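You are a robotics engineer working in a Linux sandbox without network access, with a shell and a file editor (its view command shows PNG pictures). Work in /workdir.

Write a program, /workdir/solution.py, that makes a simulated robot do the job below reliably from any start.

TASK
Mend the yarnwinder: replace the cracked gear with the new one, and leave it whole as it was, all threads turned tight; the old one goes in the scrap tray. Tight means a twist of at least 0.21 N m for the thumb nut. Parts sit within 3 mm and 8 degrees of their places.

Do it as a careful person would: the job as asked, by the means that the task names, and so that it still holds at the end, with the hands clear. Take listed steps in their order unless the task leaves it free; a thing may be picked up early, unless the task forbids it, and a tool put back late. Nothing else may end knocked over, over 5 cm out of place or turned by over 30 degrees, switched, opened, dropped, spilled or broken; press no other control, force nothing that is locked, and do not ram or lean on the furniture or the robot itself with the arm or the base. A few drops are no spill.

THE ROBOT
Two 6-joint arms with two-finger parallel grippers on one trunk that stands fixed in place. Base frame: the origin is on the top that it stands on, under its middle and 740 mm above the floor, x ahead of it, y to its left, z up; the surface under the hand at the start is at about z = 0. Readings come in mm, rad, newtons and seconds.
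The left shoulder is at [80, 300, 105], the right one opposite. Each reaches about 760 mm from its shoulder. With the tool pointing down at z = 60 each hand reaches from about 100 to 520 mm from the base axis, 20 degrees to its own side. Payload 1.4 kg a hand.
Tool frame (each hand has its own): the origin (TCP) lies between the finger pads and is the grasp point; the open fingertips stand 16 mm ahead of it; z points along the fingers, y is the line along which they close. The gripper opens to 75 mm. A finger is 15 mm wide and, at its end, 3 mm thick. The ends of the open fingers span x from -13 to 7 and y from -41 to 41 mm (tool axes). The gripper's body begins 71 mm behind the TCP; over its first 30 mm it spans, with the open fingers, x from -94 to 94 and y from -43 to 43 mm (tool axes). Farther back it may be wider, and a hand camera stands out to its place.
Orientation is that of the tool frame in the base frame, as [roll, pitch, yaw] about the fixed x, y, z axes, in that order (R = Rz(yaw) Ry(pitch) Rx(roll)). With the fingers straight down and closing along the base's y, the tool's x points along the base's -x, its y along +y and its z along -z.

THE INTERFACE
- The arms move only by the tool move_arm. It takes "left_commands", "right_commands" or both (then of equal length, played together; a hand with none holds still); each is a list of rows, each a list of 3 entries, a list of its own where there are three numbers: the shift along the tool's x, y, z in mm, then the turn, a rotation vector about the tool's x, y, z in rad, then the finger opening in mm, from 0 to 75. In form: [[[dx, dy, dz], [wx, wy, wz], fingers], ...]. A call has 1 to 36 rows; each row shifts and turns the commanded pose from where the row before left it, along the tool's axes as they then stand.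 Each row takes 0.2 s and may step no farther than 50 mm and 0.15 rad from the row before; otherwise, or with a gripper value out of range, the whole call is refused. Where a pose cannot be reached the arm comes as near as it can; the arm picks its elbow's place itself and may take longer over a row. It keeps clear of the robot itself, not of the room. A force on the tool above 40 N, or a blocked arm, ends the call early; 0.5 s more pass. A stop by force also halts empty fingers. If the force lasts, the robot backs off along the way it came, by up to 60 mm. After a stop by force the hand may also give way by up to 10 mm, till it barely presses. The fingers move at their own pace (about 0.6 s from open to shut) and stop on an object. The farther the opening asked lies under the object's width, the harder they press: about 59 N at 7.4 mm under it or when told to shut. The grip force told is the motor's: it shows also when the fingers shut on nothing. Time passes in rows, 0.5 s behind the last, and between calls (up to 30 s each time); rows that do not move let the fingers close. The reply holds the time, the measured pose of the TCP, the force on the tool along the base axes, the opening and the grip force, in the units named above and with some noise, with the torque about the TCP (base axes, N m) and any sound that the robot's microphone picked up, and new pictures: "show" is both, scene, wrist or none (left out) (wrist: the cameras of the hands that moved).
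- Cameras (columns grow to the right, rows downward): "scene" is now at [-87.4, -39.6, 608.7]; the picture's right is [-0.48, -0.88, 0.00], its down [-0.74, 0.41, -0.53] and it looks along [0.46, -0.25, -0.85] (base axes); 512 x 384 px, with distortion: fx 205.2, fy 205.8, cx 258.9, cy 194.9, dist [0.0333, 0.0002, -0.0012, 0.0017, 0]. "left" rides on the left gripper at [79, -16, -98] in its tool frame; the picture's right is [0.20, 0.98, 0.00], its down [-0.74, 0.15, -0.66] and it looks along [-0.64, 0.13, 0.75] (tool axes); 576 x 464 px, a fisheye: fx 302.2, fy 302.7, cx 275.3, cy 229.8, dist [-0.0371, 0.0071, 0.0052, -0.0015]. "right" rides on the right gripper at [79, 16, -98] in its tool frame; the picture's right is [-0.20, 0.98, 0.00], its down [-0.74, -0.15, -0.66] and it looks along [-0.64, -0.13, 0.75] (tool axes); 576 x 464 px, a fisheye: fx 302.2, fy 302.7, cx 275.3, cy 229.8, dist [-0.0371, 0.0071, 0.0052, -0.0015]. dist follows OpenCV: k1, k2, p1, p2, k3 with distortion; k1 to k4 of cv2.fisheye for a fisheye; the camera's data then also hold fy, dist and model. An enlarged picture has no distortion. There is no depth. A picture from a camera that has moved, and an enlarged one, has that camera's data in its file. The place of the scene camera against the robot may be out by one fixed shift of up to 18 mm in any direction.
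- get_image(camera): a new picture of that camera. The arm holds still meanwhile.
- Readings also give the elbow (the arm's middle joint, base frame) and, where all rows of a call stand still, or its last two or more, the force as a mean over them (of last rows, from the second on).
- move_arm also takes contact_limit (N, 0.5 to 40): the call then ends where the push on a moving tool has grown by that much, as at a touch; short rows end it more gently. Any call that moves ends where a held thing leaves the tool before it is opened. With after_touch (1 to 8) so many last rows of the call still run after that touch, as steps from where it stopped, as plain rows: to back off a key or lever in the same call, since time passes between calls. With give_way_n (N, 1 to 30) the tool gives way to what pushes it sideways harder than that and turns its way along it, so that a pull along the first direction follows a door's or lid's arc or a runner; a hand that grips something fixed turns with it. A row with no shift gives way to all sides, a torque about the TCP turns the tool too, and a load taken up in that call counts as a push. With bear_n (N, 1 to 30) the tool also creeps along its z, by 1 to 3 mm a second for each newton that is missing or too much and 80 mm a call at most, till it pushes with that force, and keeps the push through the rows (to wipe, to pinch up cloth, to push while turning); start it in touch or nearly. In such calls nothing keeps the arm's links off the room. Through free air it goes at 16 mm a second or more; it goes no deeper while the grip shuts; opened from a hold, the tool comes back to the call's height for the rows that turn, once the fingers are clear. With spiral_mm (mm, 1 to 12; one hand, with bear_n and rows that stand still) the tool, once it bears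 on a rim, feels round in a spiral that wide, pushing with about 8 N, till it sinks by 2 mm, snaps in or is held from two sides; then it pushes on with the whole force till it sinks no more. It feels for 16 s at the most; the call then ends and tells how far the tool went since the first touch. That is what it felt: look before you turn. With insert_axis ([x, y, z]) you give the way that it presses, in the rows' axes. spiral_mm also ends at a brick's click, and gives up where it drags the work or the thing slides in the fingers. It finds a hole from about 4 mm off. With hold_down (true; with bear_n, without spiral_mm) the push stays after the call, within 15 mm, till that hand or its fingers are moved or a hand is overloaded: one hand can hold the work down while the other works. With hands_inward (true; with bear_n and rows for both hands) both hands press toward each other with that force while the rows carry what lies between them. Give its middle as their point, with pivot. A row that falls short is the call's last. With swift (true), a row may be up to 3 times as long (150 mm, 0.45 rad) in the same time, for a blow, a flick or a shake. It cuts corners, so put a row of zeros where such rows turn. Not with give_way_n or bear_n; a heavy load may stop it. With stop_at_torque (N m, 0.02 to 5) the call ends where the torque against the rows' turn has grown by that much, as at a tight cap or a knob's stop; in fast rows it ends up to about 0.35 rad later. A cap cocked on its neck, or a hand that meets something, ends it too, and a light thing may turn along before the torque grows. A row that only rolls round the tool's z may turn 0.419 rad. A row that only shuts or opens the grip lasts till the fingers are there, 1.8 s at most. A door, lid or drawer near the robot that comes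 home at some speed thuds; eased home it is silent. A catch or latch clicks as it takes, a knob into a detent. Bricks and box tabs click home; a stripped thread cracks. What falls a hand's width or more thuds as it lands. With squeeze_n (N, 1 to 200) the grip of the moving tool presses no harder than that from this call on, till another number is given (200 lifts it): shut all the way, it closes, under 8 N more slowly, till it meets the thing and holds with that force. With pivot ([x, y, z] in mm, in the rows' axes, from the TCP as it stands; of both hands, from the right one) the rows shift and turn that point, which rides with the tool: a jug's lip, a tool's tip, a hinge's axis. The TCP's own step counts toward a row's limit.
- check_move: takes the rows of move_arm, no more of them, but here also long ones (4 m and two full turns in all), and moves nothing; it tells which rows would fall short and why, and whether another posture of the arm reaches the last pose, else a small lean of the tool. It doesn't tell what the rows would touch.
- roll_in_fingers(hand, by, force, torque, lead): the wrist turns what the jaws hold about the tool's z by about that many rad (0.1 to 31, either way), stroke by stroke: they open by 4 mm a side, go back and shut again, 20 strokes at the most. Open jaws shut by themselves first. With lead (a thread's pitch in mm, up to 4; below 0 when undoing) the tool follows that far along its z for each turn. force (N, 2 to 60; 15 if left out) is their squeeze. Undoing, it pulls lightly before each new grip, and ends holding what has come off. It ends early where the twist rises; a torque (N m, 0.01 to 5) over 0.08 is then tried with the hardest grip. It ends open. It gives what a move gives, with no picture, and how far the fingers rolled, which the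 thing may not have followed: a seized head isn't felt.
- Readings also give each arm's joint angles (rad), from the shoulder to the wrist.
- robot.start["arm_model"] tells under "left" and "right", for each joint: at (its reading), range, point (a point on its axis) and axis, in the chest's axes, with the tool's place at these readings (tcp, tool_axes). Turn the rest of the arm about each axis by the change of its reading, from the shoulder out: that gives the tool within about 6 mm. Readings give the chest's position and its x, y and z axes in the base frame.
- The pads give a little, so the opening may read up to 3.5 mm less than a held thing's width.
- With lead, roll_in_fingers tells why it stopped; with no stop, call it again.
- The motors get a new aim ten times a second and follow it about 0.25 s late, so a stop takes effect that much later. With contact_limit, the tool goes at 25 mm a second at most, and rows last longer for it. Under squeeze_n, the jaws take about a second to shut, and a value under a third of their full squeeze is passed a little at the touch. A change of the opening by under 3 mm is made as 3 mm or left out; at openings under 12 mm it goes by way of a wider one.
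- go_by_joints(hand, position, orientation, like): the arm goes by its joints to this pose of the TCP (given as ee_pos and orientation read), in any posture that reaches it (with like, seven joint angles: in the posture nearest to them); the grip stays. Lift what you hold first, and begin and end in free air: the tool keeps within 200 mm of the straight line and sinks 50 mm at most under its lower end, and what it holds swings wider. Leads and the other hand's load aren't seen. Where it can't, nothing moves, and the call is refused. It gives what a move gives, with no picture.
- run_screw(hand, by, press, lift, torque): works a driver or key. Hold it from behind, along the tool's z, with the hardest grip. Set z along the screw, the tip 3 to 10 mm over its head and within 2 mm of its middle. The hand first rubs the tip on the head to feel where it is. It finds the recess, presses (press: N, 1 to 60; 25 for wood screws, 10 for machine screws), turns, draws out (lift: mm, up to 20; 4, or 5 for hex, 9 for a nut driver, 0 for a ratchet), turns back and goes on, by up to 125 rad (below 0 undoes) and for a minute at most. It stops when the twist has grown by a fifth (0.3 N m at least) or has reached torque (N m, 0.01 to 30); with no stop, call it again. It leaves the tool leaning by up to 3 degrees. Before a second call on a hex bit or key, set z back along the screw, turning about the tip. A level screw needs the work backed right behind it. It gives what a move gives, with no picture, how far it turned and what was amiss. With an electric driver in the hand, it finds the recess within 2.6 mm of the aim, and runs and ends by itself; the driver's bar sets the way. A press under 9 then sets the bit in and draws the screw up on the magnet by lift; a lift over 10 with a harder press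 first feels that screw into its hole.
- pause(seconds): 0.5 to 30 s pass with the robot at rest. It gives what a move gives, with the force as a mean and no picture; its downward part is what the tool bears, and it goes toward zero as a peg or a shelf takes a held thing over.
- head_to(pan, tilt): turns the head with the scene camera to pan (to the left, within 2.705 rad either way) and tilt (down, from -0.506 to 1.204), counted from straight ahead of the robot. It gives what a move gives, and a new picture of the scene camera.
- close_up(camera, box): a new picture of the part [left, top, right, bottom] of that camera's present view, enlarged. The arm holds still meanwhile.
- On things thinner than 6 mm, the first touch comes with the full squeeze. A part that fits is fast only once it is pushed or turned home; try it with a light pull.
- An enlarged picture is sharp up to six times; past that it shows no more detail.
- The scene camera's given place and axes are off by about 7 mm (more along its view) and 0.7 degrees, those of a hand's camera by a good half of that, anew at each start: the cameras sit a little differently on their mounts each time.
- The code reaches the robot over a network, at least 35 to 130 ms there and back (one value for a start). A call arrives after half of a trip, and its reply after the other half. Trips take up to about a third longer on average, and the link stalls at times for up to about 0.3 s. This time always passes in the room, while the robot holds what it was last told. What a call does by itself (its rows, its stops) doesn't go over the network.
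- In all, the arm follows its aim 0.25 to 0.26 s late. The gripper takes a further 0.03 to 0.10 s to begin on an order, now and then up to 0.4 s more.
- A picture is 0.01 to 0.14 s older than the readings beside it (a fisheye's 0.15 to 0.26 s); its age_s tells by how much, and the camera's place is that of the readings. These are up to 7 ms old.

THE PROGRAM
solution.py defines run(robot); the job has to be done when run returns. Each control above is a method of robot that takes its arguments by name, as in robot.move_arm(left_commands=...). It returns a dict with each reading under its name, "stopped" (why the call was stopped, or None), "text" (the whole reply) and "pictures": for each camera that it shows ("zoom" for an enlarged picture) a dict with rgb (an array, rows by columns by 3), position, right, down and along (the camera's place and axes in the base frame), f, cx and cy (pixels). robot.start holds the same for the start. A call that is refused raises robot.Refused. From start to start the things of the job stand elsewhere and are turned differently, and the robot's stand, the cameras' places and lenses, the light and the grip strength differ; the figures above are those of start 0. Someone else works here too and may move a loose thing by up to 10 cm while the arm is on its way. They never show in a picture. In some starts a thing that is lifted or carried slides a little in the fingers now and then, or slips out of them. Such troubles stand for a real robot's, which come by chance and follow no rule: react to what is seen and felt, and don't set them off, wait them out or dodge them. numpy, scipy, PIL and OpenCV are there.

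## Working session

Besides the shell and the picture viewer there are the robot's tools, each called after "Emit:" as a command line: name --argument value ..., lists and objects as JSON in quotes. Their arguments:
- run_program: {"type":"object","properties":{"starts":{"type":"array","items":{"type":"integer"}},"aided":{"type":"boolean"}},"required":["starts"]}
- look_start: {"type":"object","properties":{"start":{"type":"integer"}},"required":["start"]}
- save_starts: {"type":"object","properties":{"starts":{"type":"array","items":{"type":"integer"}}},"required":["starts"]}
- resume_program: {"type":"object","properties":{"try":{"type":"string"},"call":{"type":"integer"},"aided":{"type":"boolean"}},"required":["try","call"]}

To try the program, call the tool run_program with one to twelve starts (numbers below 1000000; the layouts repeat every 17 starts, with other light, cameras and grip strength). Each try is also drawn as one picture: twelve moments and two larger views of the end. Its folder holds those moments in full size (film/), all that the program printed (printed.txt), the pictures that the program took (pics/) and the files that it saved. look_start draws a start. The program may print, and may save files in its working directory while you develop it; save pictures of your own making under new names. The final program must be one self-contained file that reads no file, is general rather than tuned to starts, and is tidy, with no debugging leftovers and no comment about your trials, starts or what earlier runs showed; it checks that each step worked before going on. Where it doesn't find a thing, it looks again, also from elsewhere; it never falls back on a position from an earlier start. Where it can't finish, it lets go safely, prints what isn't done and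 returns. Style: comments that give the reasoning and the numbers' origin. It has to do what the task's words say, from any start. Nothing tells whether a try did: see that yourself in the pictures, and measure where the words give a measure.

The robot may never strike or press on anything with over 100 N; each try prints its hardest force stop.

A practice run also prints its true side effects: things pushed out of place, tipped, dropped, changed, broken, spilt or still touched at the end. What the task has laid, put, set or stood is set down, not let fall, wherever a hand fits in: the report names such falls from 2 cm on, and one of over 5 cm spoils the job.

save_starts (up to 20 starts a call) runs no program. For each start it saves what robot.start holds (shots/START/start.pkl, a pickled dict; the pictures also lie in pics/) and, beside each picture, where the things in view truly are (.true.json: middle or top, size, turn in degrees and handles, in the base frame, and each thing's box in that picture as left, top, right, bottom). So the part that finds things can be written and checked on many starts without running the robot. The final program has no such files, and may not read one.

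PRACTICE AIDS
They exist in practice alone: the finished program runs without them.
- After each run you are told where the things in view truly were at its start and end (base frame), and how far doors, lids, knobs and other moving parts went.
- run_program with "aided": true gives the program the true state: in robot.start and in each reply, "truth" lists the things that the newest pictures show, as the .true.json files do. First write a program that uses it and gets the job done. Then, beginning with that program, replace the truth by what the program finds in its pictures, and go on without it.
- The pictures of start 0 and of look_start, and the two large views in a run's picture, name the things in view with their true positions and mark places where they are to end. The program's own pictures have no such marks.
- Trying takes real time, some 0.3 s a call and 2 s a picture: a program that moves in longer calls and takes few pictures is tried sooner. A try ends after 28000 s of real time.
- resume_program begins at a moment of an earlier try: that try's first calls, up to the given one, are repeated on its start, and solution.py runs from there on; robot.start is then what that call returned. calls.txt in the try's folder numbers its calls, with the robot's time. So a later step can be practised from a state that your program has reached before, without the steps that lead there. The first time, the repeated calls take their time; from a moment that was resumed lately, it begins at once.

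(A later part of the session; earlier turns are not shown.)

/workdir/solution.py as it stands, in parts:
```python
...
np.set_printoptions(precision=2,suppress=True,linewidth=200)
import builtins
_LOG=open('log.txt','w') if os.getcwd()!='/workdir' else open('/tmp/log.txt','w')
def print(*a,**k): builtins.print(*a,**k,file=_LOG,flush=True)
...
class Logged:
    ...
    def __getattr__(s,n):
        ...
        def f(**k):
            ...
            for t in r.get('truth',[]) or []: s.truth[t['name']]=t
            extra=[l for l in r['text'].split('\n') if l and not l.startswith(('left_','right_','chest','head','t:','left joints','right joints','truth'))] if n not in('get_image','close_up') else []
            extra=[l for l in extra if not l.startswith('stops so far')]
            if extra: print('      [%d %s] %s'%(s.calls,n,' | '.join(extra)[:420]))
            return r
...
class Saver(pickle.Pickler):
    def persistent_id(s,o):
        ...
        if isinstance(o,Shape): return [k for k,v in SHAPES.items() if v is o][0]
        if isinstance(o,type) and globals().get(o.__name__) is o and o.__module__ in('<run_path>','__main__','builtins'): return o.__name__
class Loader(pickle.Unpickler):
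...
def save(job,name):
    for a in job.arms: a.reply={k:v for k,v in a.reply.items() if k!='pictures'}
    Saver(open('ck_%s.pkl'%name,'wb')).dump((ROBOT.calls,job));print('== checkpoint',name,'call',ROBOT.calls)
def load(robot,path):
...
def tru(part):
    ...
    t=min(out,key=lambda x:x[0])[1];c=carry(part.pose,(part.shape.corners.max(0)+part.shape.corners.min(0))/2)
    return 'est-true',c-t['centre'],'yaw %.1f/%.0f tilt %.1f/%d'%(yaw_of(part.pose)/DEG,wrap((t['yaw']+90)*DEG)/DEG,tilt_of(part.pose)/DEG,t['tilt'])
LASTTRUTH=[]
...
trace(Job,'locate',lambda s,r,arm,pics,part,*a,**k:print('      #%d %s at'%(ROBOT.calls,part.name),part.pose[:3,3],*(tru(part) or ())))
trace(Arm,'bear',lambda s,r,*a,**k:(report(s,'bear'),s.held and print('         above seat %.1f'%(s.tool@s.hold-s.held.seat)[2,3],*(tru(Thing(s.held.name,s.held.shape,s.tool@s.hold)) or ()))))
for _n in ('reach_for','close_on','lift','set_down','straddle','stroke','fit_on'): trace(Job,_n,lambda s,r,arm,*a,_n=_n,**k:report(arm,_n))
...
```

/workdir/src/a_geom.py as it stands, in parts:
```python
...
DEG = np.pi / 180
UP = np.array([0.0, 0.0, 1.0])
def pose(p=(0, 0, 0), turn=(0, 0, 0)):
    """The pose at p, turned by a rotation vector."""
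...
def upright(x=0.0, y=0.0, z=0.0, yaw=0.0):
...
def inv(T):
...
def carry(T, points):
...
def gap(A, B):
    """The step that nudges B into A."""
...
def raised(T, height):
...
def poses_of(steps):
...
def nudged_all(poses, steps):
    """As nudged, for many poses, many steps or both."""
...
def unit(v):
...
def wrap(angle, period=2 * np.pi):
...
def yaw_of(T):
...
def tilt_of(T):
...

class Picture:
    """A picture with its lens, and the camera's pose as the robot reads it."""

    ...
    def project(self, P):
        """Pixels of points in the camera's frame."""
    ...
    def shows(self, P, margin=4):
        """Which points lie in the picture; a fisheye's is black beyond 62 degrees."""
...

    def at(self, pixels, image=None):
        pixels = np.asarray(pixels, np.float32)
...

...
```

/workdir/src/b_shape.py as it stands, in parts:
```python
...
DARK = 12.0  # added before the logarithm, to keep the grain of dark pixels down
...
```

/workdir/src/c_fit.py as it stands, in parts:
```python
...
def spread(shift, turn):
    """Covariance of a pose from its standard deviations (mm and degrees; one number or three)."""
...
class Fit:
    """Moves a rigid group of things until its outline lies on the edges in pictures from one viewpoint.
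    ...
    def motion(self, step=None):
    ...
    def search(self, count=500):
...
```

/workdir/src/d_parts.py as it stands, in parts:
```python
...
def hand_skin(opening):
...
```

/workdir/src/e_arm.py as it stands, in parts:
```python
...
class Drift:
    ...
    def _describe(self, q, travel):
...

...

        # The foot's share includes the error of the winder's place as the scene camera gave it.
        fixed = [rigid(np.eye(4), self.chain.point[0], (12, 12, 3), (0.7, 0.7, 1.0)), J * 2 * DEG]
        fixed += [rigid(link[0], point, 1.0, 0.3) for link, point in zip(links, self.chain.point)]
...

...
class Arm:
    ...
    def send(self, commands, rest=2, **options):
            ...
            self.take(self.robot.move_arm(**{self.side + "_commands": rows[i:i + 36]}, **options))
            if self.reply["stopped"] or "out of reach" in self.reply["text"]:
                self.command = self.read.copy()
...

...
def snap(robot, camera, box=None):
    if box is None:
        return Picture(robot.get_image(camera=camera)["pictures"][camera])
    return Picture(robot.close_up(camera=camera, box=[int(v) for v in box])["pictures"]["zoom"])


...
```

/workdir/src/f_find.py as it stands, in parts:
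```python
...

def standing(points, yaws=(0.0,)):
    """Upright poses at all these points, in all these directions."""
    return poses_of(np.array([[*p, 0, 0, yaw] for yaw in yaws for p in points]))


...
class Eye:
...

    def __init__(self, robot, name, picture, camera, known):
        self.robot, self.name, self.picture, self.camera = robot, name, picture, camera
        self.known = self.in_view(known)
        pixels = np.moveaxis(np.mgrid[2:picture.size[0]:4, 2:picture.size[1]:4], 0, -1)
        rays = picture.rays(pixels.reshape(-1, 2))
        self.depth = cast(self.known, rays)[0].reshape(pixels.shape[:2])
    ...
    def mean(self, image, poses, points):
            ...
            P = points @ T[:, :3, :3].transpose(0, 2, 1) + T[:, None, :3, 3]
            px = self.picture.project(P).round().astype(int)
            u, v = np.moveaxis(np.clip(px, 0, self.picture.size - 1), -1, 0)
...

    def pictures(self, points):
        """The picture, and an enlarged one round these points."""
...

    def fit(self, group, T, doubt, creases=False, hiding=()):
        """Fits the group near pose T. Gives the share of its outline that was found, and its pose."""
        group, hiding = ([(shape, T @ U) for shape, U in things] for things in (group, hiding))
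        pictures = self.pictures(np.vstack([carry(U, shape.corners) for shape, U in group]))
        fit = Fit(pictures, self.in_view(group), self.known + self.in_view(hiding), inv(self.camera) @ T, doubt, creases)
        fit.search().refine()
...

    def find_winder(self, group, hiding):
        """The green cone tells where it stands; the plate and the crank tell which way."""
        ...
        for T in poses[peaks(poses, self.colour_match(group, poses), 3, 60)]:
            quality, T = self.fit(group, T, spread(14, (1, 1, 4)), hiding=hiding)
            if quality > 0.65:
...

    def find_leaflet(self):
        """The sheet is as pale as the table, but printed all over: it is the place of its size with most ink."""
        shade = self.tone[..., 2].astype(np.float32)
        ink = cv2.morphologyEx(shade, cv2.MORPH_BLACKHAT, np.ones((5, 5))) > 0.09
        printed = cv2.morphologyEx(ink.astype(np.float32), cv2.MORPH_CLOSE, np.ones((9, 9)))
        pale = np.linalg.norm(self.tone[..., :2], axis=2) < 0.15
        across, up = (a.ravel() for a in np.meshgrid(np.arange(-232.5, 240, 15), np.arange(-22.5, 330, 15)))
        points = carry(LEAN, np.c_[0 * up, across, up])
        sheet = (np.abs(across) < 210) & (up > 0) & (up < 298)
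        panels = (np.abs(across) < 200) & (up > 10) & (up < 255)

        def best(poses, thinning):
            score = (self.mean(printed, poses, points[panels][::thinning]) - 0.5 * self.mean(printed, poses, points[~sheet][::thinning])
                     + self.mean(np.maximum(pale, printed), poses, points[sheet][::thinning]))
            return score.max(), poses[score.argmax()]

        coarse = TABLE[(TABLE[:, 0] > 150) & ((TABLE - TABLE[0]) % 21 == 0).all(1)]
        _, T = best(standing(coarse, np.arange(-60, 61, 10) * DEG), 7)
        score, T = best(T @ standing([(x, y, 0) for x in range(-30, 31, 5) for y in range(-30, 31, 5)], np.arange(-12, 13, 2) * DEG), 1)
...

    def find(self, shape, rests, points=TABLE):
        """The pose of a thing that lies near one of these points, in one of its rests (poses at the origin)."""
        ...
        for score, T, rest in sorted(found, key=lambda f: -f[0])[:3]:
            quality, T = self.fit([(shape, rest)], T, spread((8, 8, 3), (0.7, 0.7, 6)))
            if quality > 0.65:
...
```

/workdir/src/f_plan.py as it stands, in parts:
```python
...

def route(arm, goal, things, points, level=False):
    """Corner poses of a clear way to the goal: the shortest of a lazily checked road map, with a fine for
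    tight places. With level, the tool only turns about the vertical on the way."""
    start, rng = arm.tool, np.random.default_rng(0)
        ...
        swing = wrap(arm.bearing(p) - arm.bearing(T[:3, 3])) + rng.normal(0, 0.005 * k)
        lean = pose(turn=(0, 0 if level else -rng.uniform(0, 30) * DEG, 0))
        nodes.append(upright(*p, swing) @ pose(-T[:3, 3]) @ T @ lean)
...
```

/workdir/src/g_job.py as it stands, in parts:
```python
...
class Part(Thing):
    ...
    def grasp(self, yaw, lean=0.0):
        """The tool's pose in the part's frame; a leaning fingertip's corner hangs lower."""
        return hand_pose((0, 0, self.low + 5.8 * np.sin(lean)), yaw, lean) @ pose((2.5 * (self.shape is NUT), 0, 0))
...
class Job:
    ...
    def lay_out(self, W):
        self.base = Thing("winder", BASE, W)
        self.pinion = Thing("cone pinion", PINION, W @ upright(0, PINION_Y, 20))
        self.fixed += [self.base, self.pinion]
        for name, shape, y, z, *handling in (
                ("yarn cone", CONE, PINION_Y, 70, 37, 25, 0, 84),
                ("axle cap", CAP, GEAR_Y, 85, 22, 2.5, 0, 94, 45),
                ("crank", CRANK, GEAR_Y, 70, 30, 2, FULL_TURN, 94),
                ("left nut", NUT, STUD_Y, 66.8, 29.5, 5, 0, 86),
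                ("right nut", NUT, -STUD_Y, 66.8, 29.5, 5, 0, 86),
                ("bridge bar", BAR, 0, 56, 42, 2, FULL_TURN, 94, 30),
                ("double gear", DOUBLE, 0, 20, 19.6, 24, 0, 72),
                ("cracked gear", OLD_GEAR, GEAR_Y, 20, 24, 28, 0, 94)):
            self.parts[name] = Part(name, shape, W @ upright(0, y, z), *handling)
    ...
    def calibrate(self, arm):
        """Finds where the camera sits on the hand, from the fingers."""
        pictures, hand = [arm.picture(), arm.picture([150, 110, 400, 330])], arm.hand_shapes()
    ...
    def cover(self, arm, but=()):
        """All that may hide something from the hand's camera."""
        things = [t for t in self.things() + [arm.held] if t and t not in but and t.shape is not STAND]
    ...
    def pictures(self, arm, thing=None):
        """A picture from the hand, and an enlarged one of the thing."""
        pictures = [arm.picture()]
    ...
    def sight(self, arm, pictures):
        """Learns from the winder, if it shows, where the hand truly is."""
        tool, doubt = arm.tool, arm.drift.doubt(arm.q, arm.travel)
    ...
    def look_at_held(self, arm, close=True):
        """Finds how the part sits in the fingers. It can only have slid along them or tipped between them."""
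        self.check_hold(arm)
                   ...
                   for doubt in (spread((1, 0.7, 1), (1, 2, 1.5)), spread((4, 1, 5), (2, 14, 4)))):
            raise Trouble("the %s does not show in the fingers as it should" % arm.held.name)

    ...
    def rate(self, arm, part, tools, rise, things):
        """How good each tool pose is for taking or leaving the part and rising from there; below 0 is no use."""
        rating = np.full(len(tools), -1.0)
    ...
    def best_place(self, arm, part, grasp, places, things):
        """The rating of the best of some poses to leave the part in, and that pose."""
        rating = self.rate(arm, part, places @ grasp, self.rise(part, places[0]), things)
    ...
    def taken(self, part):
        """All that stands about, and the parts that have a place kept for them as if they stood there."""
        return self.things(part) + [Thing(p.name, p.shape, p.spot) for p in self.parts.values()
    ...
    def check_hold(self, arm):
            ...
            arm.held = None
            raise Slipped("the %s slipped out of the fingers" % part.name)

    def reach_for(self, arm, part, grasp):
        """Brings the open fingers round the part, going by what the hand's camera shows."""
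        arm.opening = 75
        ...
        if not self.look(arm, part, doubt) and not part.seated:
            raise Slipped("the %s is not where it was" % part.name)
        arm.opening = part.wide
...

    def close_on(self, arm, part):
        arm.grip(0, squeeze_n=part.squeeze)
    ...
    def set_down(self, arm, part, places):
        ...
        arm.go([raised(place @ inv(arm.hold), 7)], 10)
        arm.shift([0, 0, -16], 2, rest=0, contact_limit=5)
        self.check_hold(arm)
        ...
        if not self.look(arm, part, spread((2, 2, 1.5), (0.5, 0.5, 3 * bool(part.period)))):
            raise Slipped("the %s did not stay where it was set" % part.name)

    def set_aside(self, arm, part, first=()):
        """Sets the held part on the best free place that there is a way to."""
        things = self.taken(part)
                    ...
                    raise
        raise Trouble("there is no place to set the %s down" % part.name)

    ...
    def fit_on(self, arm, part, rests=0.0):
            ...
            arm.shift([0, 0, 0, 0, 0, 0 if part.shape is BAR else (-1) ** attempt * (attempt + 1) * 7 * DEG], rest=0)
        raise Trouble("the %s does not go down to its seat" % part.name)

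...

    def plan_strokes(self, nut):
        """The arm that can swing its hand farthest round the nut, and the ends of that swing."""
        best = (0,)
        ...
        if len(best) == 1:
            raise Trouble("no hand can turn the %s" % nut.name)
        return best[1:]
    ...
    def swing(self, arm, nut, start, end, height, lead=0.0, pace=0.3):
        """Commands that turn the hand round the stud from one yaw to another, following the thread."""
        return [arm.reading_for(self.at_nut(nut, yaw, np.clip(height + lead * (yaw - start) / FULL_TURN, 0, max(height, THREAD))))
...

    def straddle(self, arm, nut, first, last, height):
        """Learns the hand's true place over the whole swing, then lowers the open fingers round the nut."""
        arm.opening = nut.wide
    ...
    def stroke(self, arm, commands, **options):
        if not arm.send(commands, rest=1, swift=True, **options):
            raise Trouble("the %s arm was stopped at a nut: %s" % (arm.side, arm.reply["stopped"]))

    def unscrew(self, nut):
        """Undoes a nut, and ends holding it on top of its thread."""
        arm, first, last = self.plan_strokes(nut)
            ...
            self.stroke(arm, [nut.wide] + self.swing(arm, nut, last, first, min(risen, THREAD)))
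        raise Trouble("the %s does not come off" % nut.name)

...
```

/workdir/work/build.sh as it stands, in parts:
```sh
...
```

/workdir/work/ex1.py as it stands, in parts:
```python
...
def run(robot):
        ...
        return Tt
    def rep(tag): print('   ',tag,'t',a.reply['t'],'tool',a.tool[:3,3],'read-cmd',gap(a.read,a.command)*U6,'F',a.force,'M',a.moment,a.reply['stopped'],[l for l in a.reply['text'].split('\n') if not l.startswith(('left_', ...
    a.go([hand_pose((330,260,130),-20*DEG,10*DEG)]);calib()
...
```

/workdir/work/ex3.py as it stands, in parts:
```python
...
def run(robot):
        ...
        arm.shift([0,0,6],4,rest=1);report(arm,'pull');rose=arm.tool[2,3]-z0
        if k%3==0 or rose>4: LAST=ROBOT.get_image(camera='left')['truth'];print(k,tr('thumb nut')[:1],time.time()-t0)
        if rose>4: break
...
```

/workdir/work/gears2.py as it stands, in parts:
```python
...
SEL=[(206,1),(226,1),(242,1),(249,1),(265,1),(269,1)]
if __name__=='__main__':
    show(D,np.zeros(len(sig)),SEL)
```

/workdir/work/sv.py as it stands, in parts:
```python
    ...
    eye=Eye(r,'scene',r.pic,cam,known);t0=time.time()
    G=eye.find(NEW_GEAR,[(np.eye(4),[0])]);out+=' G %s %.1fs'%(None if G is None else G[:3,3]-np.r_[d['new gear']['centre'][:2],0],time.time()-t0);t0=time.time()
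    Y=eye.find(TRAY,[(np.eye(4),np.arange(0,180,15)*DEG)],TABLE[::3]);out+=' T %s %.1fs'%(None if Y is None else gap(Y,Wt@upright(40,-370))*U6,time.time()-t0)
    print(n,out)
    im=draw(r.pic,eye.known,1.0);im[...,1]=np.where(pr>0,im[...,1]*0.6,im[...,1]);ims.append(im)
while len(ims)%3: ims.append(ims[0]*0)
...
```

View /workdir/work/a.png

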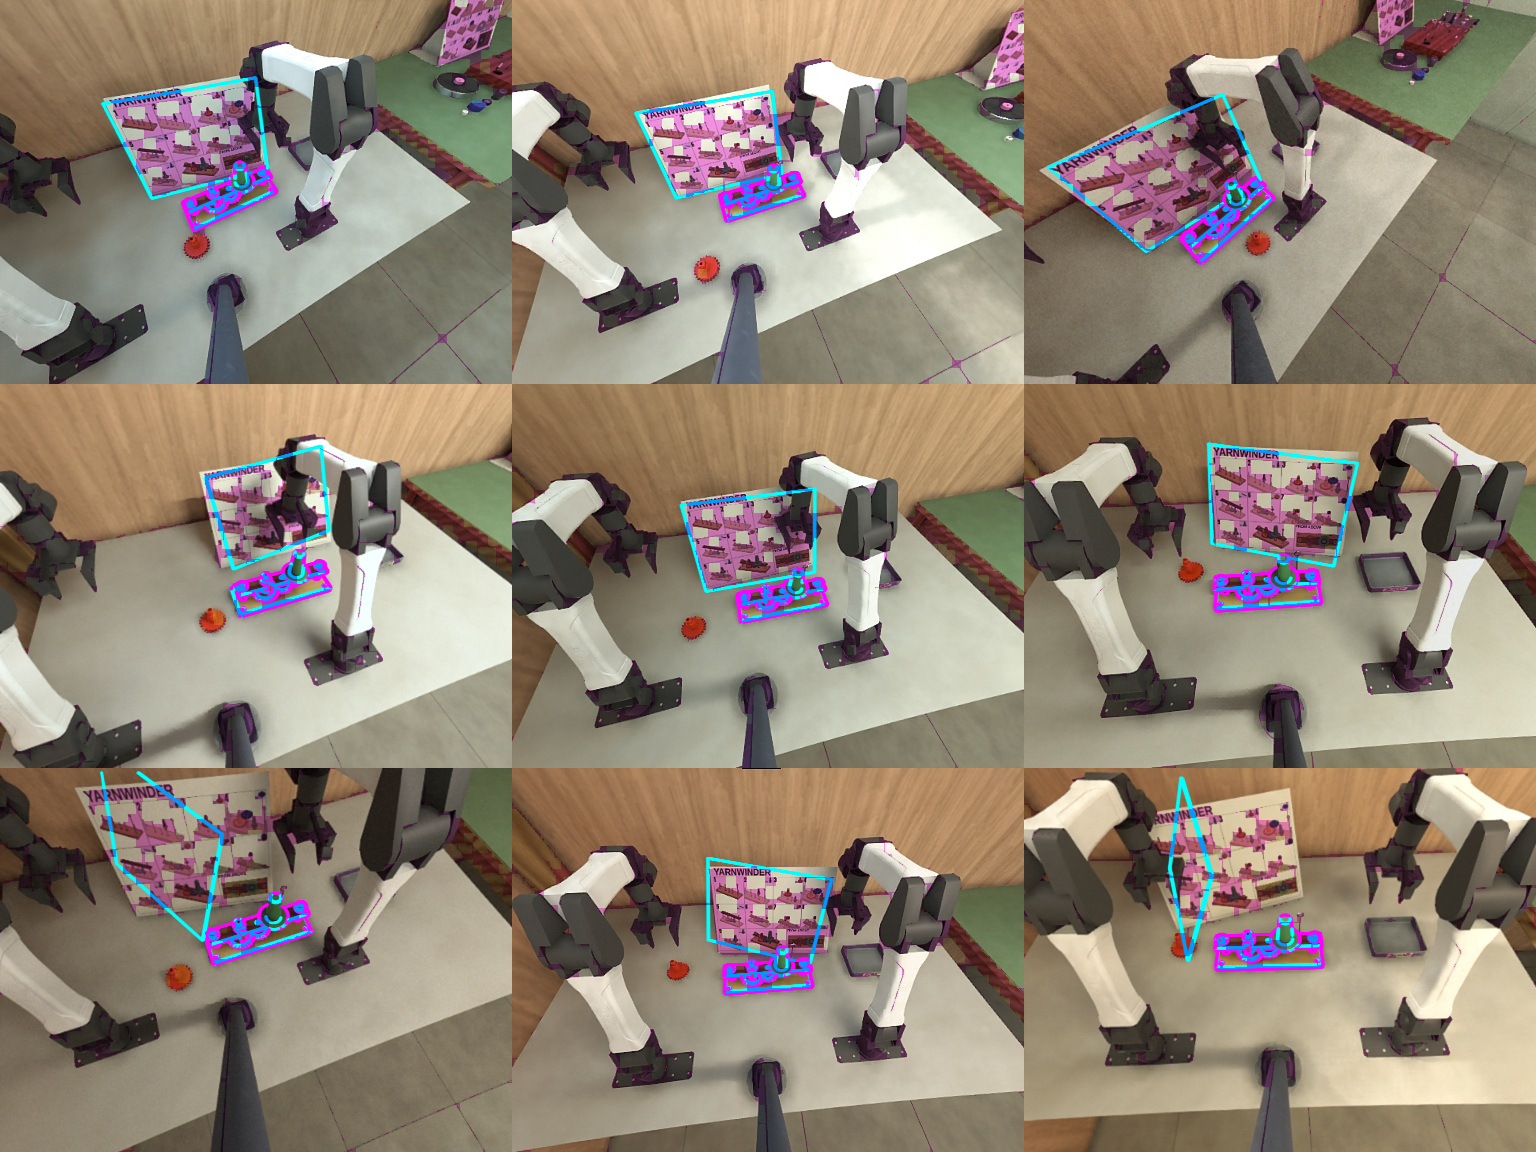

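```bash
cd /workdir && cat > work/lf.py <<'E'
from vis import *
class R: Refused=Exception
ims=[];st=[]
for n in range(17):
    r=R();r.start=pickle.load(open(f'shots/{n}/start.pkl','rb'));t=json.load(open(glob.glob(f'shots/{n}/pics/*scene.true.json')[0]));t=t if isinstance(t,list) else t['things']
    d={x['name']:x for x in t};job=Job(r);W=upright(*d['bridge bar']['centre'][:2]);job.lay_out(W)
    pic=Picture(r.start['pictures']['scene']);cam=inv(pic.read)
    ths=[job.base,job.pinion]+list(job.parts.values())
    g=[t for t in ths if t.shape in (BASE,BAR,CONE,NUT,CAP,CRANK)]
    fit=Fit([pic],[(t.shape,cam@t.pose) for t in g],[(t.shape,cam@t.pose) for t in ths if t not in g],cam@W,spread(14,1)).search().refine()
    cam=fit.motion()@cam
    L=upright(*d['leaflet']['centre'][:2],0,(d['leaflet']['yaw']+90)*DEG)@pose((-96.5,0,0))@LEAN
    up,ac=np.mgrid[330:-30:-1.5,240:-240:-1.5]
    im=pic.at(pic.project(carry(cam@L,np.stack([0*up,ac,up],-1))));im=im/np.percentile(im[30:210,30:290],90,axis=(0,1))*220;ims.append(im)
    print(n,d['leaflet']['size'],d['leaflet']['yaw'])
med=np.median(ims,0);ims=ims[:15]+[med];np.save('work/leaf.npy',med)
cv2.imwrite('work/a.png',np.clip(np.vstack([np.hstack(ims[i:i+4]) for i in range(0,16,4)])[:,:,::-1],0,255))
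E
python3 work/lf.py
```

```text
0 [420.0, 193.0, 265.0] -99.0
1 [420.0, 193.0, 265.0] -89.0
2 [420.0, 193.0, 265.0] -80.0
3 [420.0, 193.0, 265.0] -99.0
4 [420.0, 193.0, 265.0] -81.0
5 [420.0, 193.0, 265.0] -100.0
6 [420.0, 193.0, 265.0] -80.0
7 [420.0, 193.0, 265.0] -101.0
8 [420.0, 193.0, 265.0] -99.0
9 [420.0, 193.0, 265.0] -94.0
10 [420.0, 193.0, 265.0] -88.0
11 [420.0, 193.0, 265.0] -102.0
12 [420.0, 193.0, 265.0] -91.0
13 [420.0, 193.0, 265.0] -98.0
14 [420.0, 193.0, 265.0] -86.0
15 [420.0, 193.0, 265.0] -95.0
16 [420.0, 193.0, 265.0] -72.0[ WARN:0@5.850] global loadsave.cpp:1063 imwrite_ Unsupported depth image for selected encoder is fallbacked to CV_8U.
```

View /workdir/work/a.png

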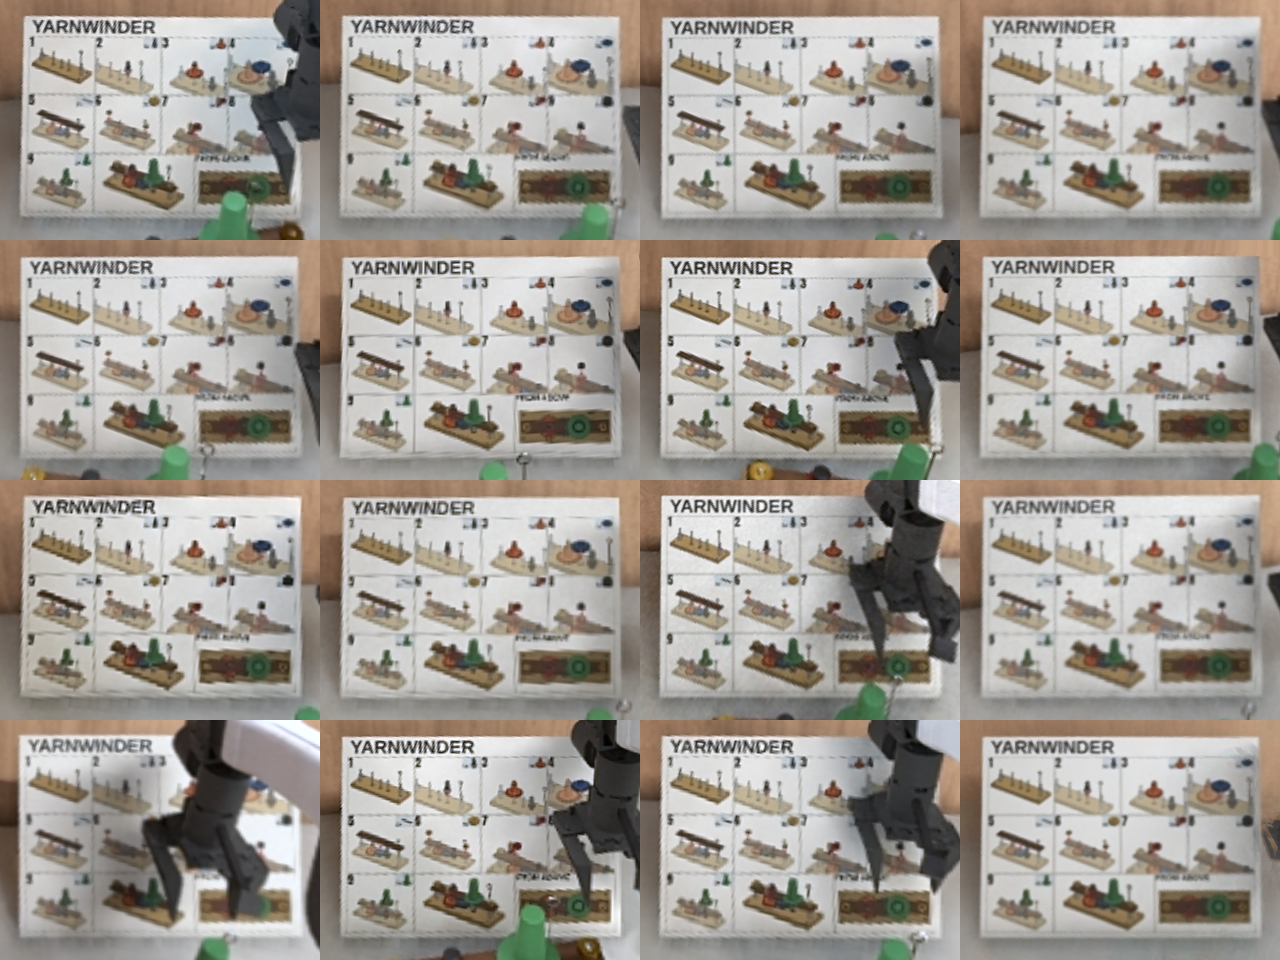

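```bash
cd /workdir && python3 - <<'E'
import numpy as np,cv2
m=np.load('work/leaf.npy')[...,2]
b=np.log(cv2.morphologyEx(m,cv2.MORPH_CLOSE,np.ones((35,35))))-np.log(m)
b=np.clip(b/0.5,0,1)[20:220,20:300]
s=cv2.resize(b,(28,20),interpolation=cv2.INTER_AREA)
rows=[''.join('#' if v>0.5 else '.' if v<0.2 else ' ' for v in r) for r in s]
print('\n'.join('    "%s",'%r for r in rows))
src=open('src/f_find.py').read()
a=src.index('    def find_leaflet');b=src.index('    def find(self')
src=src[:a]+'''    def find_leaflet(self):
        """The sheet is as pale as the table, so it is told by its print, which is darkest in blue light."""
        blue = cv2.GaussianBlur(np.log(self.picture.rgb[..., 2] + DARK), (0, 0), 0.7)
        ink = cv2.GaussianBlur(np.minimum(1, 2 * cv2.morphologyEx(blue, cv2.MORPH_BLACKHAT, np.ones((15, 15)))), (0, 0), 1.2)
        marks = np.array([list(row) for row in PRINT])
        dark, bare = (carry(LEAN, [(0, 202.5 - 15 * j, 292.5 - 15 * i) for i, j in np.argwhere(marks == m)]) for m in "#.")

        def best(poses, thinning, count):
            score = self.mean(ink, poses, dark[::thinning]) - self.mean(ink, poses, bare[::2 * thinning - 1])
            return [(score[k], poses[k]) for k in peaks(poses, score, count)]

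        coarse = standing(TABLE[(TABLE[:, 0] > 150) & ((TABLE - TABLE[0]) % 14 == 0).all(1)], np.arange(-60, 61, 6) * DEG)
        fine = standing([(x, y, 0) for x in range(-18, 19, 3) for y in range(-18, 19, 3)], np.arange(-8, 9) * DEG)
        score, T = max((best(T @ fine, 1, 1)[0] for _, T in best(coarse, 3, 4)), key=lambda pair: pair[0])
        self.debug = score, ink
        return T @ LEAN if score > 0.33 else None

'''+src[b:]
src=src.replace('''

def standing(''','''# The leaflet's print in squares of 15 mm: "#" is inked, "." is bare.
PRINT = [
'''+'\n'.join('    "%s",'%r for r in rows)+''']


def standing(''',1)
src=src.replace("px = self.picture.project(P).round().astype(int)","px = np.clip(self.picture.project(P), -1, 1e4).round().astype(int)")
src=src.replace("spread((8, 8, 3), (0.7, 0.7, 6))","spread((8, 8, 0.7), (0.7, 0.7, 6))")
open('src/f_find.py','w').write(src)
E
sed -i 's/;im\[...,1\]=np.where(pr>0,im\[...,1\]\*0.6,im\[...,1\])//' work/sv.py; python3 work/sv.py 0 1 10 12 14 5 7 15 16 2 3 4 6 8 9 11 13
```

```text
    ".############ ..............",
    ".              .............",
    ". ..... .... # ....## ....# ",
    "..# ........................",
    ".#####   .#......#.. ####...",
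    ".. ########  .. ## . #####. ",
    "..... . #####..############ ",
    ". ....  .. ##  . # ##     # ",
    ". .... #.... # ....## ....# ",
    ". ##.... .................. ",
    ". #### .###  ... #.....  ...",
    ".##### .#####..###... ## ...",
    "... ## ... ## .#####  #### .",
    "  .... ......    ######     ",
    "......#..## .#..............",
    "....#....##### ...#########.",
    ". ### ..########..#########.",
    ". ####.... ##### .#########.",
    "... ## ..... ###..         .",
    "............................",
0 W [8.8  1.53 1.  ] yaw -0.1 1.0s L 0.67 [-0.44 -0.4 ] -0.0 1.6s G [-1.29  0.46 -0.9 ] 0.5s T None 2.2s
1 W [26.75 -0.51 -7.72] yaw -0.1 0.9s L 0.75 [1.55 3.66] -1.0 1.5s G [-0.88 -0.55 -0.3 ] 0.5s T None 2.2s
10 W [ -8.32  -9.51 -13.76] yaw 0.1 0.9s L 0.64 [2.45 0.28] 0.0 1.6s G [-0.21  0.46 -0.14] 0.5s T None 2.2s
12 W [ 13.26 -14.43  -9.13] yaw -0.2 1.0s L 0.51 [2.48 0.36] 0.0 1.6s G [-0.27  2.75 -1.15] 0.5s T None 2.2s
14 W [-3.39  7.77 -3.62] yaw 1.0 1.0s L 0.64 [1.63 0.64] 0.0 1.6s G [ 0.14  1.01 -0.82] 0.5s T None 2.2s
5 W [ -0.49 -12.26  -8.96] yaw -0.1 0.9s L 0.76 [ 0.93 -1.11] -0.0 1.6s G [ 0.63  0.16 -1.11] 0.5s T [ 4.12 -4.51 -6.8   2.05  1.47  0.23] 2.2s
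7 W [-11.53   4.44   2.91] yaw 0.2 0.9s L 0.73 [ 0.52 -0.13] 0.0 1.6s G [ 0.14  0.2  -0.88] 0.5s T None 2.1s
15 W [  2.1   -3.64 -21.02] yaw 0.1 1.0s L 0.75 [3.76 0.62] -0.0 1.6s G [-0.05  0.29 -0.8 ] 0.5s T None 2.1s
16 W [ 5.92  3.18 -6.54] yaw -0.5 0.9s L 0.70 [0.14 2.1 ] 0.0 1.7s G None 0.5s T None 2.4s
2 W [ 10.05   6.98 -15.84] yaw 0.4 1.0s L 0.76 [ 1.87 -1.84] 1.0 1.7s G [ 0.04 -0.12 -1.35] 0.6s T None 2.4s
3 W [ 12.59  18.22 -17.25] yaw 0.9 1.0s L 0.76 [ 1.66 -2.18] -0.0 1.7s G [ 1.25 -0.44 -1.35] 0.5s T None 2.2s
4 W [-0.71 -1.42 -4.25] yaw -0.6 1.0s L 0.75 [-0.37 -1.17] 1.0 1.6s G [ 0.36 -0.42 -1.2 ] 0.5s T None 2.3s
6 W [  0.3    2.22 -18.77] yaw 0.4 0.9s L 0.72 [ 1.73 -0.1 ] 0.0 1.6s G [ 0.72  0.59 -1.2 ] 0.5s T None 2.1s
8 W [ 4.16  8.48 -1.92] yaw -0.4 1.0s L 0.75 [-0.32 -0.71] -0.0 1.6s G [ 0.11  0.31 -0.82] 0.5s T None 2.1s
9 W [-7.68 -7.2  -5.89] yaw 0.2 0.9s L 0.75 [0.14 1.61] -1.0 1.6s G [ 0.8   0.15 -1.32] 0.5s T None 2.2s
11 W [ -3.71 -16.37 -15.68] yaw -0.0 1.0s L 0.74 [ 5.29 -0.47] -0.0 1.6s G None 0.5s T None 2.3s
13 W [ 6.6  16.74  0.05] yaw 0.5 1.0s L 0.66 [-0.45 -0.23] -0.0 1.6s G [-0.77  0.28 -0.46] 0.5s T None 2.3s
```

```bash
cd /workdir && cp -r src /tmp/src_old && python3 - <<'E'
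src=open('src/f_find.py').read()
src=src.replace('''    def __init__(self, robot, name, picture, camera, known):
        self.robot, self.name, self.picture, self.camera = robot, name, picture, camera
''','''    def __init__(self, robot, name, picture, camera, known):
        self.robot, self.name, self.picture, self.camera = robot, name, picture, camera
        # A hand's camera is less sure of where the table lies than the head's.
        self.doubt = spread((8, 8, 1), (0.7, 0.7, 6)) if name == "scene" else spread((8, 8, 4), (1.5, 1.5, 6))
''')
src=src.replace("        self.debug = score, ink\n","")
a=src.index('    def find(self')
src=src[:a]+'''    def find(self, shape, rests, points, hiding):
        """The pose of a thing that lies at one of these points, in one of its rests (pose at the origin, yaws)."""
        found = []
        for rest, yaws in rests:
            poses = standing(points, yaws)
            score = self.colour_match([(shape, rest)], poses)
            found += [(score[k], poses[k], rest) for k in peaks(poses, score, 2, 40) if score[k] > 0.25]
        for score, T, rest in sorted(found, key=lambda f: -f[0])[:3]:
            quality, T = self.fit([(shape, rest)], T, self.doubt, [(other, inv(T) @ U) for other, U in hiding])
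            if quality > 0.65:
                return level(T) @ rest
'''
src=src.replace("def fit(self, group, T, doubt, creases=False, hiding=()):","def fit(self, group, T, doubt, hiding=()):").replace("inv(self.camera) @ T, doubt, creases)","inv(self.camera) @ T, doubt)")
src=src.replace("spread(14, (1, 1, 4)), hiding=hiding)","spread(14, (1, 1, 4)), hiding)")
src=src.replace('''    return poses_of(np.array([[*p, 0, 0, yaw] for yaw in yaws for p in points]))''','''    poses = np.repeat([upright(yaw=yaw) for yaw in yaws], len(points), 0)
    poses[:, :3, 3] = np.tile(points, (len(yaws), 1))
    return poses''')
open('src/f_find.py','w').write(src)
g=open('src/a_geom.py').read()
g=g.replace('''class Picture:''','''def level(T, z=0.0):
    """The upright pose at height z that lies under T."""
    return upright(*T[:2, 3], z, yaw_of(T))


class Picture:''')
open('src/a_geom.py','w').write(g)
p=open('src/f_plan.py').read()
p=p.replace("def route(arm, goal, things, points, level=False):","def route(arm, goal, things, points, steady):").replace("With level, the tool","With steady, the tool").replace("0 if level else","0 if steady else")
open('src/f_plan.py','w').write(p)
e=open('src/e_arm.py').read()
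e=e.replace("(12, 12, 3), (0.7, 0.7, 1.0)","(14, 14, 3), (0.7, 0.7, 1.0)")
open('src/e_arm.py','w').write(e)
E
rm src/g_job.py
cat > src/g_bench.py <<'E'


# ---------------------------------------------------------------- what stands where

FULL_TURN = 2 * np.pi
LEANS = np.array([0, 10, 20, 30, 40]) * DEG
TOOTH = {NUT: FULL_TURN / 16, OLD_GEAR: FULL_TURN / 24, NEW_GEAR: FULL_TURN / 24, DOUBLE: FULL_TURN / 20}
HEAD_TURNS = [(-0.5, 1.0), (0.1, 1.0), (0.7, 1.0), (-1.1, 1.0), (0.0, 0.6)]


class Lost(Trouble):
    """A thing is not in the fingers, or not where it was."""

    def __init__(self, thing, text):
        super().__init__("the %s %s" % (thing.name, text))
        self.thing = thing


class Part(Thing):
    """A part of the winder. The fingertips take it `low` above its foot, across `width`. It meets the winder
    when its foot is down at `entry`. A part that is not round belongs on its seat one way only."""

    def __init__(self, name, shape, seat, width, low, entry, squeeze=22):
        super().__init__(name, shape, seat)
        self.seat, self.width, self.low, self.entry = seat, width, low, entry
        self.squeeze, self.seated, self.spot = squeeze, True, None
        self.round = shape not in (BAR, CRANK)
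        self.height = shape.corners[:, 2].max()
        self.wide = width + (11 if shape is NUT else 16)  # the opening for taking it

    def grasp(self, yaw, lean=0.0):
        """The tool's pose in the part's frame; a leaning fingertip's corner hangs lower."""
        return hand_pose((0, 0, self.low + 5.8 * np.sin(lean)), yaw, lean) @ pose((2.5 * (self.shape is NUT), 0, 0))

    def grasps(self):
        yaws = np.array([90, -90]) * DEG if self.shape is BAR else YAWS
        grasps = np.array([self.grasp(yaw, lean) for lean in LEANS for yaw in yaws])
        points = hand_skin(self.wide)
        return grasps[clearance(grasps, points[points[:, 2] < 5], [Thing("", self.shape, np.eye(4))]) > 3]

    def alike(self, T):
        """The poses that are as good as T."""
        return np.array([T @ upright(yaw=a * DEG) for a in range(0, 360, 30 if self.round else 360)])

    def over_seat(self, T):
        return np.linalg.norm((T - self.seat)[:2, 3]) < 20

    def rise(self, T):
        """How far the part has to rise from T to be clear."""
        return max(5, self.entry + 9 - T[2, 3]) if self.over_seat(T) else 40


class Bench:
    """Keeps track of all things. Its frame is the base frame, shifted so that the winder stands where the head's
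    camera first shows it; every camera is then set right by the winder."""

    def __init__(self, robot):
        self.robot = robot
        self.arms = [Arm(robot, side) for side in ("right", "left")]
        self.fixed = [Thing("stand", STAND, np.eye(4))]
        self.parts, self.tray = {}, None
        self.head_read, self.head_error = np.eye(4), np.eye(4)

    def lay_out(self, W):
        """Sets up the whole winder at W. The parts are listed in the order in which they come off."""
        self.base = Thing("winder", BASE, W)
        self.pinion = Thing("cone pinion", PINION, W @ upright(0, PINION_Y, 20))
        self.fixed[1:] = [self.base, self.pinion]
        for name, shape, y, z, *handling in (
                ("yarn cone", CONE, PINION_Y, 70, 37, 25, 84),
                ("axle cap", CAP, GEAR_Y, 85, 22, 2.5, 94, 45),
                ("crank", CRANK, GEAR_Y, 70, 30, 2, 94),
                ("left nut", NUT, STUD_Y, 66.8, 29.5, 5, 86),
                ("right nut", NUT, -STUD_Y, 66.8, 29.5, 5, 86),
                ("bridge bar", BAR, 0, 56, 42, 2, 94, 30),
                ("double gear", DOUBLE, 0, 20, 19.6, 24, 72),
                ("cracked gear", OLD_GEAR, GEAR_Y, 20, 24, 28, 94)):
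            self.parts[name] = Part(name, shape, W @ upright(0, y, z), *handling)

    def things(self, *but):
        """All that stands about."""
        but += tuple(arm.held for arm in self.arms)
        return [t for t in self.fixed + [self.tray] + list(self.parts.values()) if t and t not in but]

    def loose(self):
        """What stands free on the table."""
        return [t for t in self.things(*self.fixed) if t.pose[2, 3] < 2]

    def seated(self, *shapes):
        return [p for p in self.parts.values() if p.seated and p.shape in shapes]

    # ------------------------------------------------------------ looking at things whose place is known

    def calibrate(self, arm):
        """Finds where the camera sits on the hand, from the fingers."""
        pictures, hand = [arm.picture(), arm.picture([150, 110, 400, 330])], arm.hand_shapes()
        fit = Fit(pictures, hand[:2], hand[2:], inv(arm.mount), spread(3.5, 0.2)).search().refine()
        if fit.quality > 0.6:
            arm.mount = arm.mount @ inv(fit.motion())
        return fit.quality > 0.6

    def view(self, arm, things):
        """Things as (shape, pose in the frame of the hand's camera)."""
        if arm.held:
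            arm.held.pose = arm.tool @ arm.hold
        camera = inv(arm.tool @ arm.mount)
        return [(t.shape, camera @ t.pose) for t in things]

    def cover(self, arm, but):
        """All that may hide something from the hand's camera."""
        things = [t for t in self.things() + [arm.held] if t and t not in but and t.shape is not STAND]
        return self.view(arm, things) + arm.hand_shapes()

    def pictures(self, arm, thing=None):
        """A picture from the hand, and an enlarged one of the thing."""
        pictures = [arm.picture()]
        if thing:
            (shape, T), = self.view(arm, [thing])
            pictures.append(arm.picture(pictures[0].box_round(carry(T, shape.corners), 25, 70, 140)))
        return pictures

    def sight(self, arm, pictures):
        """Learns from the winder, if it shows, where the hand truly is."""
        tool, doubt = arm.tool, arm.drift.doubt(arm.q, arm.travel)
        group = [self.base] + (self.seated(BAR) if arm.drift.seen else self.seated(BAR, NUT, CONE, CAP))
        camera = inv(tool @ arm.mount)
        fit = Fit(pictures, self.view(arm, group), self.cover(arm, group), camera @ pose(tool[:3, 3]), 2 * doubt + spread(0.7, 0.2))
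        fit.search().refine()
        if fit.quality < 0.6 or fit.length < 50:
            return False
        noise = np.linalg.inv(fit.information + np.linalg.inv(spread(300, 60)))
        tool = inv(fit.motion(noise @ fit.pull) @ camera) @ inv(arm.mount)
        arm.drift.add(arm.q, arm.travel, gap(tool, arm.read), noise)
        return True

    def locate(self, arm, pictures, thing, doubt):
        """Fits a thing's pose to the pictures; doubt is about its foot, in its own axes or, held, in the tool's."""
        group = self.view(arm, [thing])
        about = arm.tool @ pose((0, 0, 10)) if arm.held is thing else thing.pose
        if thing.shape in TOOTH:
            axis = about[:3, :3].T @ thing.pose[:3, 2]
            lever = np.r_[np.cross(axis, about[:3, :3].T @ (about - thing.pose)[:3, 3]), axis]
            doubt = doubt + np.outer(lever, lever) * (TOOTH[thing.shape] / 3) ** 2
        fit = Fit(pictures, group, self.cover(arm, [thing]), inv(arm.tool @ arm.mount) @ about, doubt).search().refine()
        found = fit.quality > 0.6 and fit.length > 12
        if found:
            thing.pose = about @ pose(fit.step[:3], fit.step[3:]) @ inv(about) @ thing.pose
            if arm.held is thing:
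                arm.hold = inv(arm.tool) @ thing.pose
        return found

    def look(self, arm, thing=None, doubt=None, close=False):
        """Whether the hand's camera shows the thing, or with none given the winder."""
        pictures = self.pictures(arm, thing if close else None)
        sighted = self.sight(arm, pictures)
        return self.locate(arm, pictures, thing, doubt) if thing else sighted

    def check_hold(self, arm):
        part = arm.held
        if part and not 0.6 * part.width < arm.width < part.width + 5:
            part.pose, arm.held = arm.tool @ arm.hold, None
            raise Lost(part, "slipped out of the fingers")

    def look_at_held(self, arm, close=True):
        """Finds how the part sits in the fingers. It can only have slid along them or tipped between them."""
        self.check_hold(arm)
        pictures = self.pictures(arm, arm.held if close else None)
        self.sight(arm, pictures)
        if not any(self.locate(arm, pictures, arm.held, doubt)
                   for doubt in (spread((1, 0.7, 1), (1, 2, 1.5)), spread((4, 1, 5), (2, 14, 4)))):
            raise Trouble("the %s does not show in the fingers as it should" % arm.held.name)

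    # ------------------------------------------------------------ searching with the cameras where they are

    def steadfast(self):
        """What cannot have been moved, as (shape, pose)."""
        return [(t.shape, t.pose) for t in self.things(*self.loose()) if t.shape is not STAND]

    def head_eye(self):
        picture = snap(self.robot, "scene")
        if Arm.length(picture.read, self.head_read) > 2:
            # The head has turned, and its error with it.
            group = [self.base] + self.seated(BAR, CONE)
            eye = Eye(self.robot, "scene", picture, picture.read @ self.head_error, [])
            quality, W = eye.fit(relative(group, self.base.pose), self.base.pose, spread(10, 0.8),
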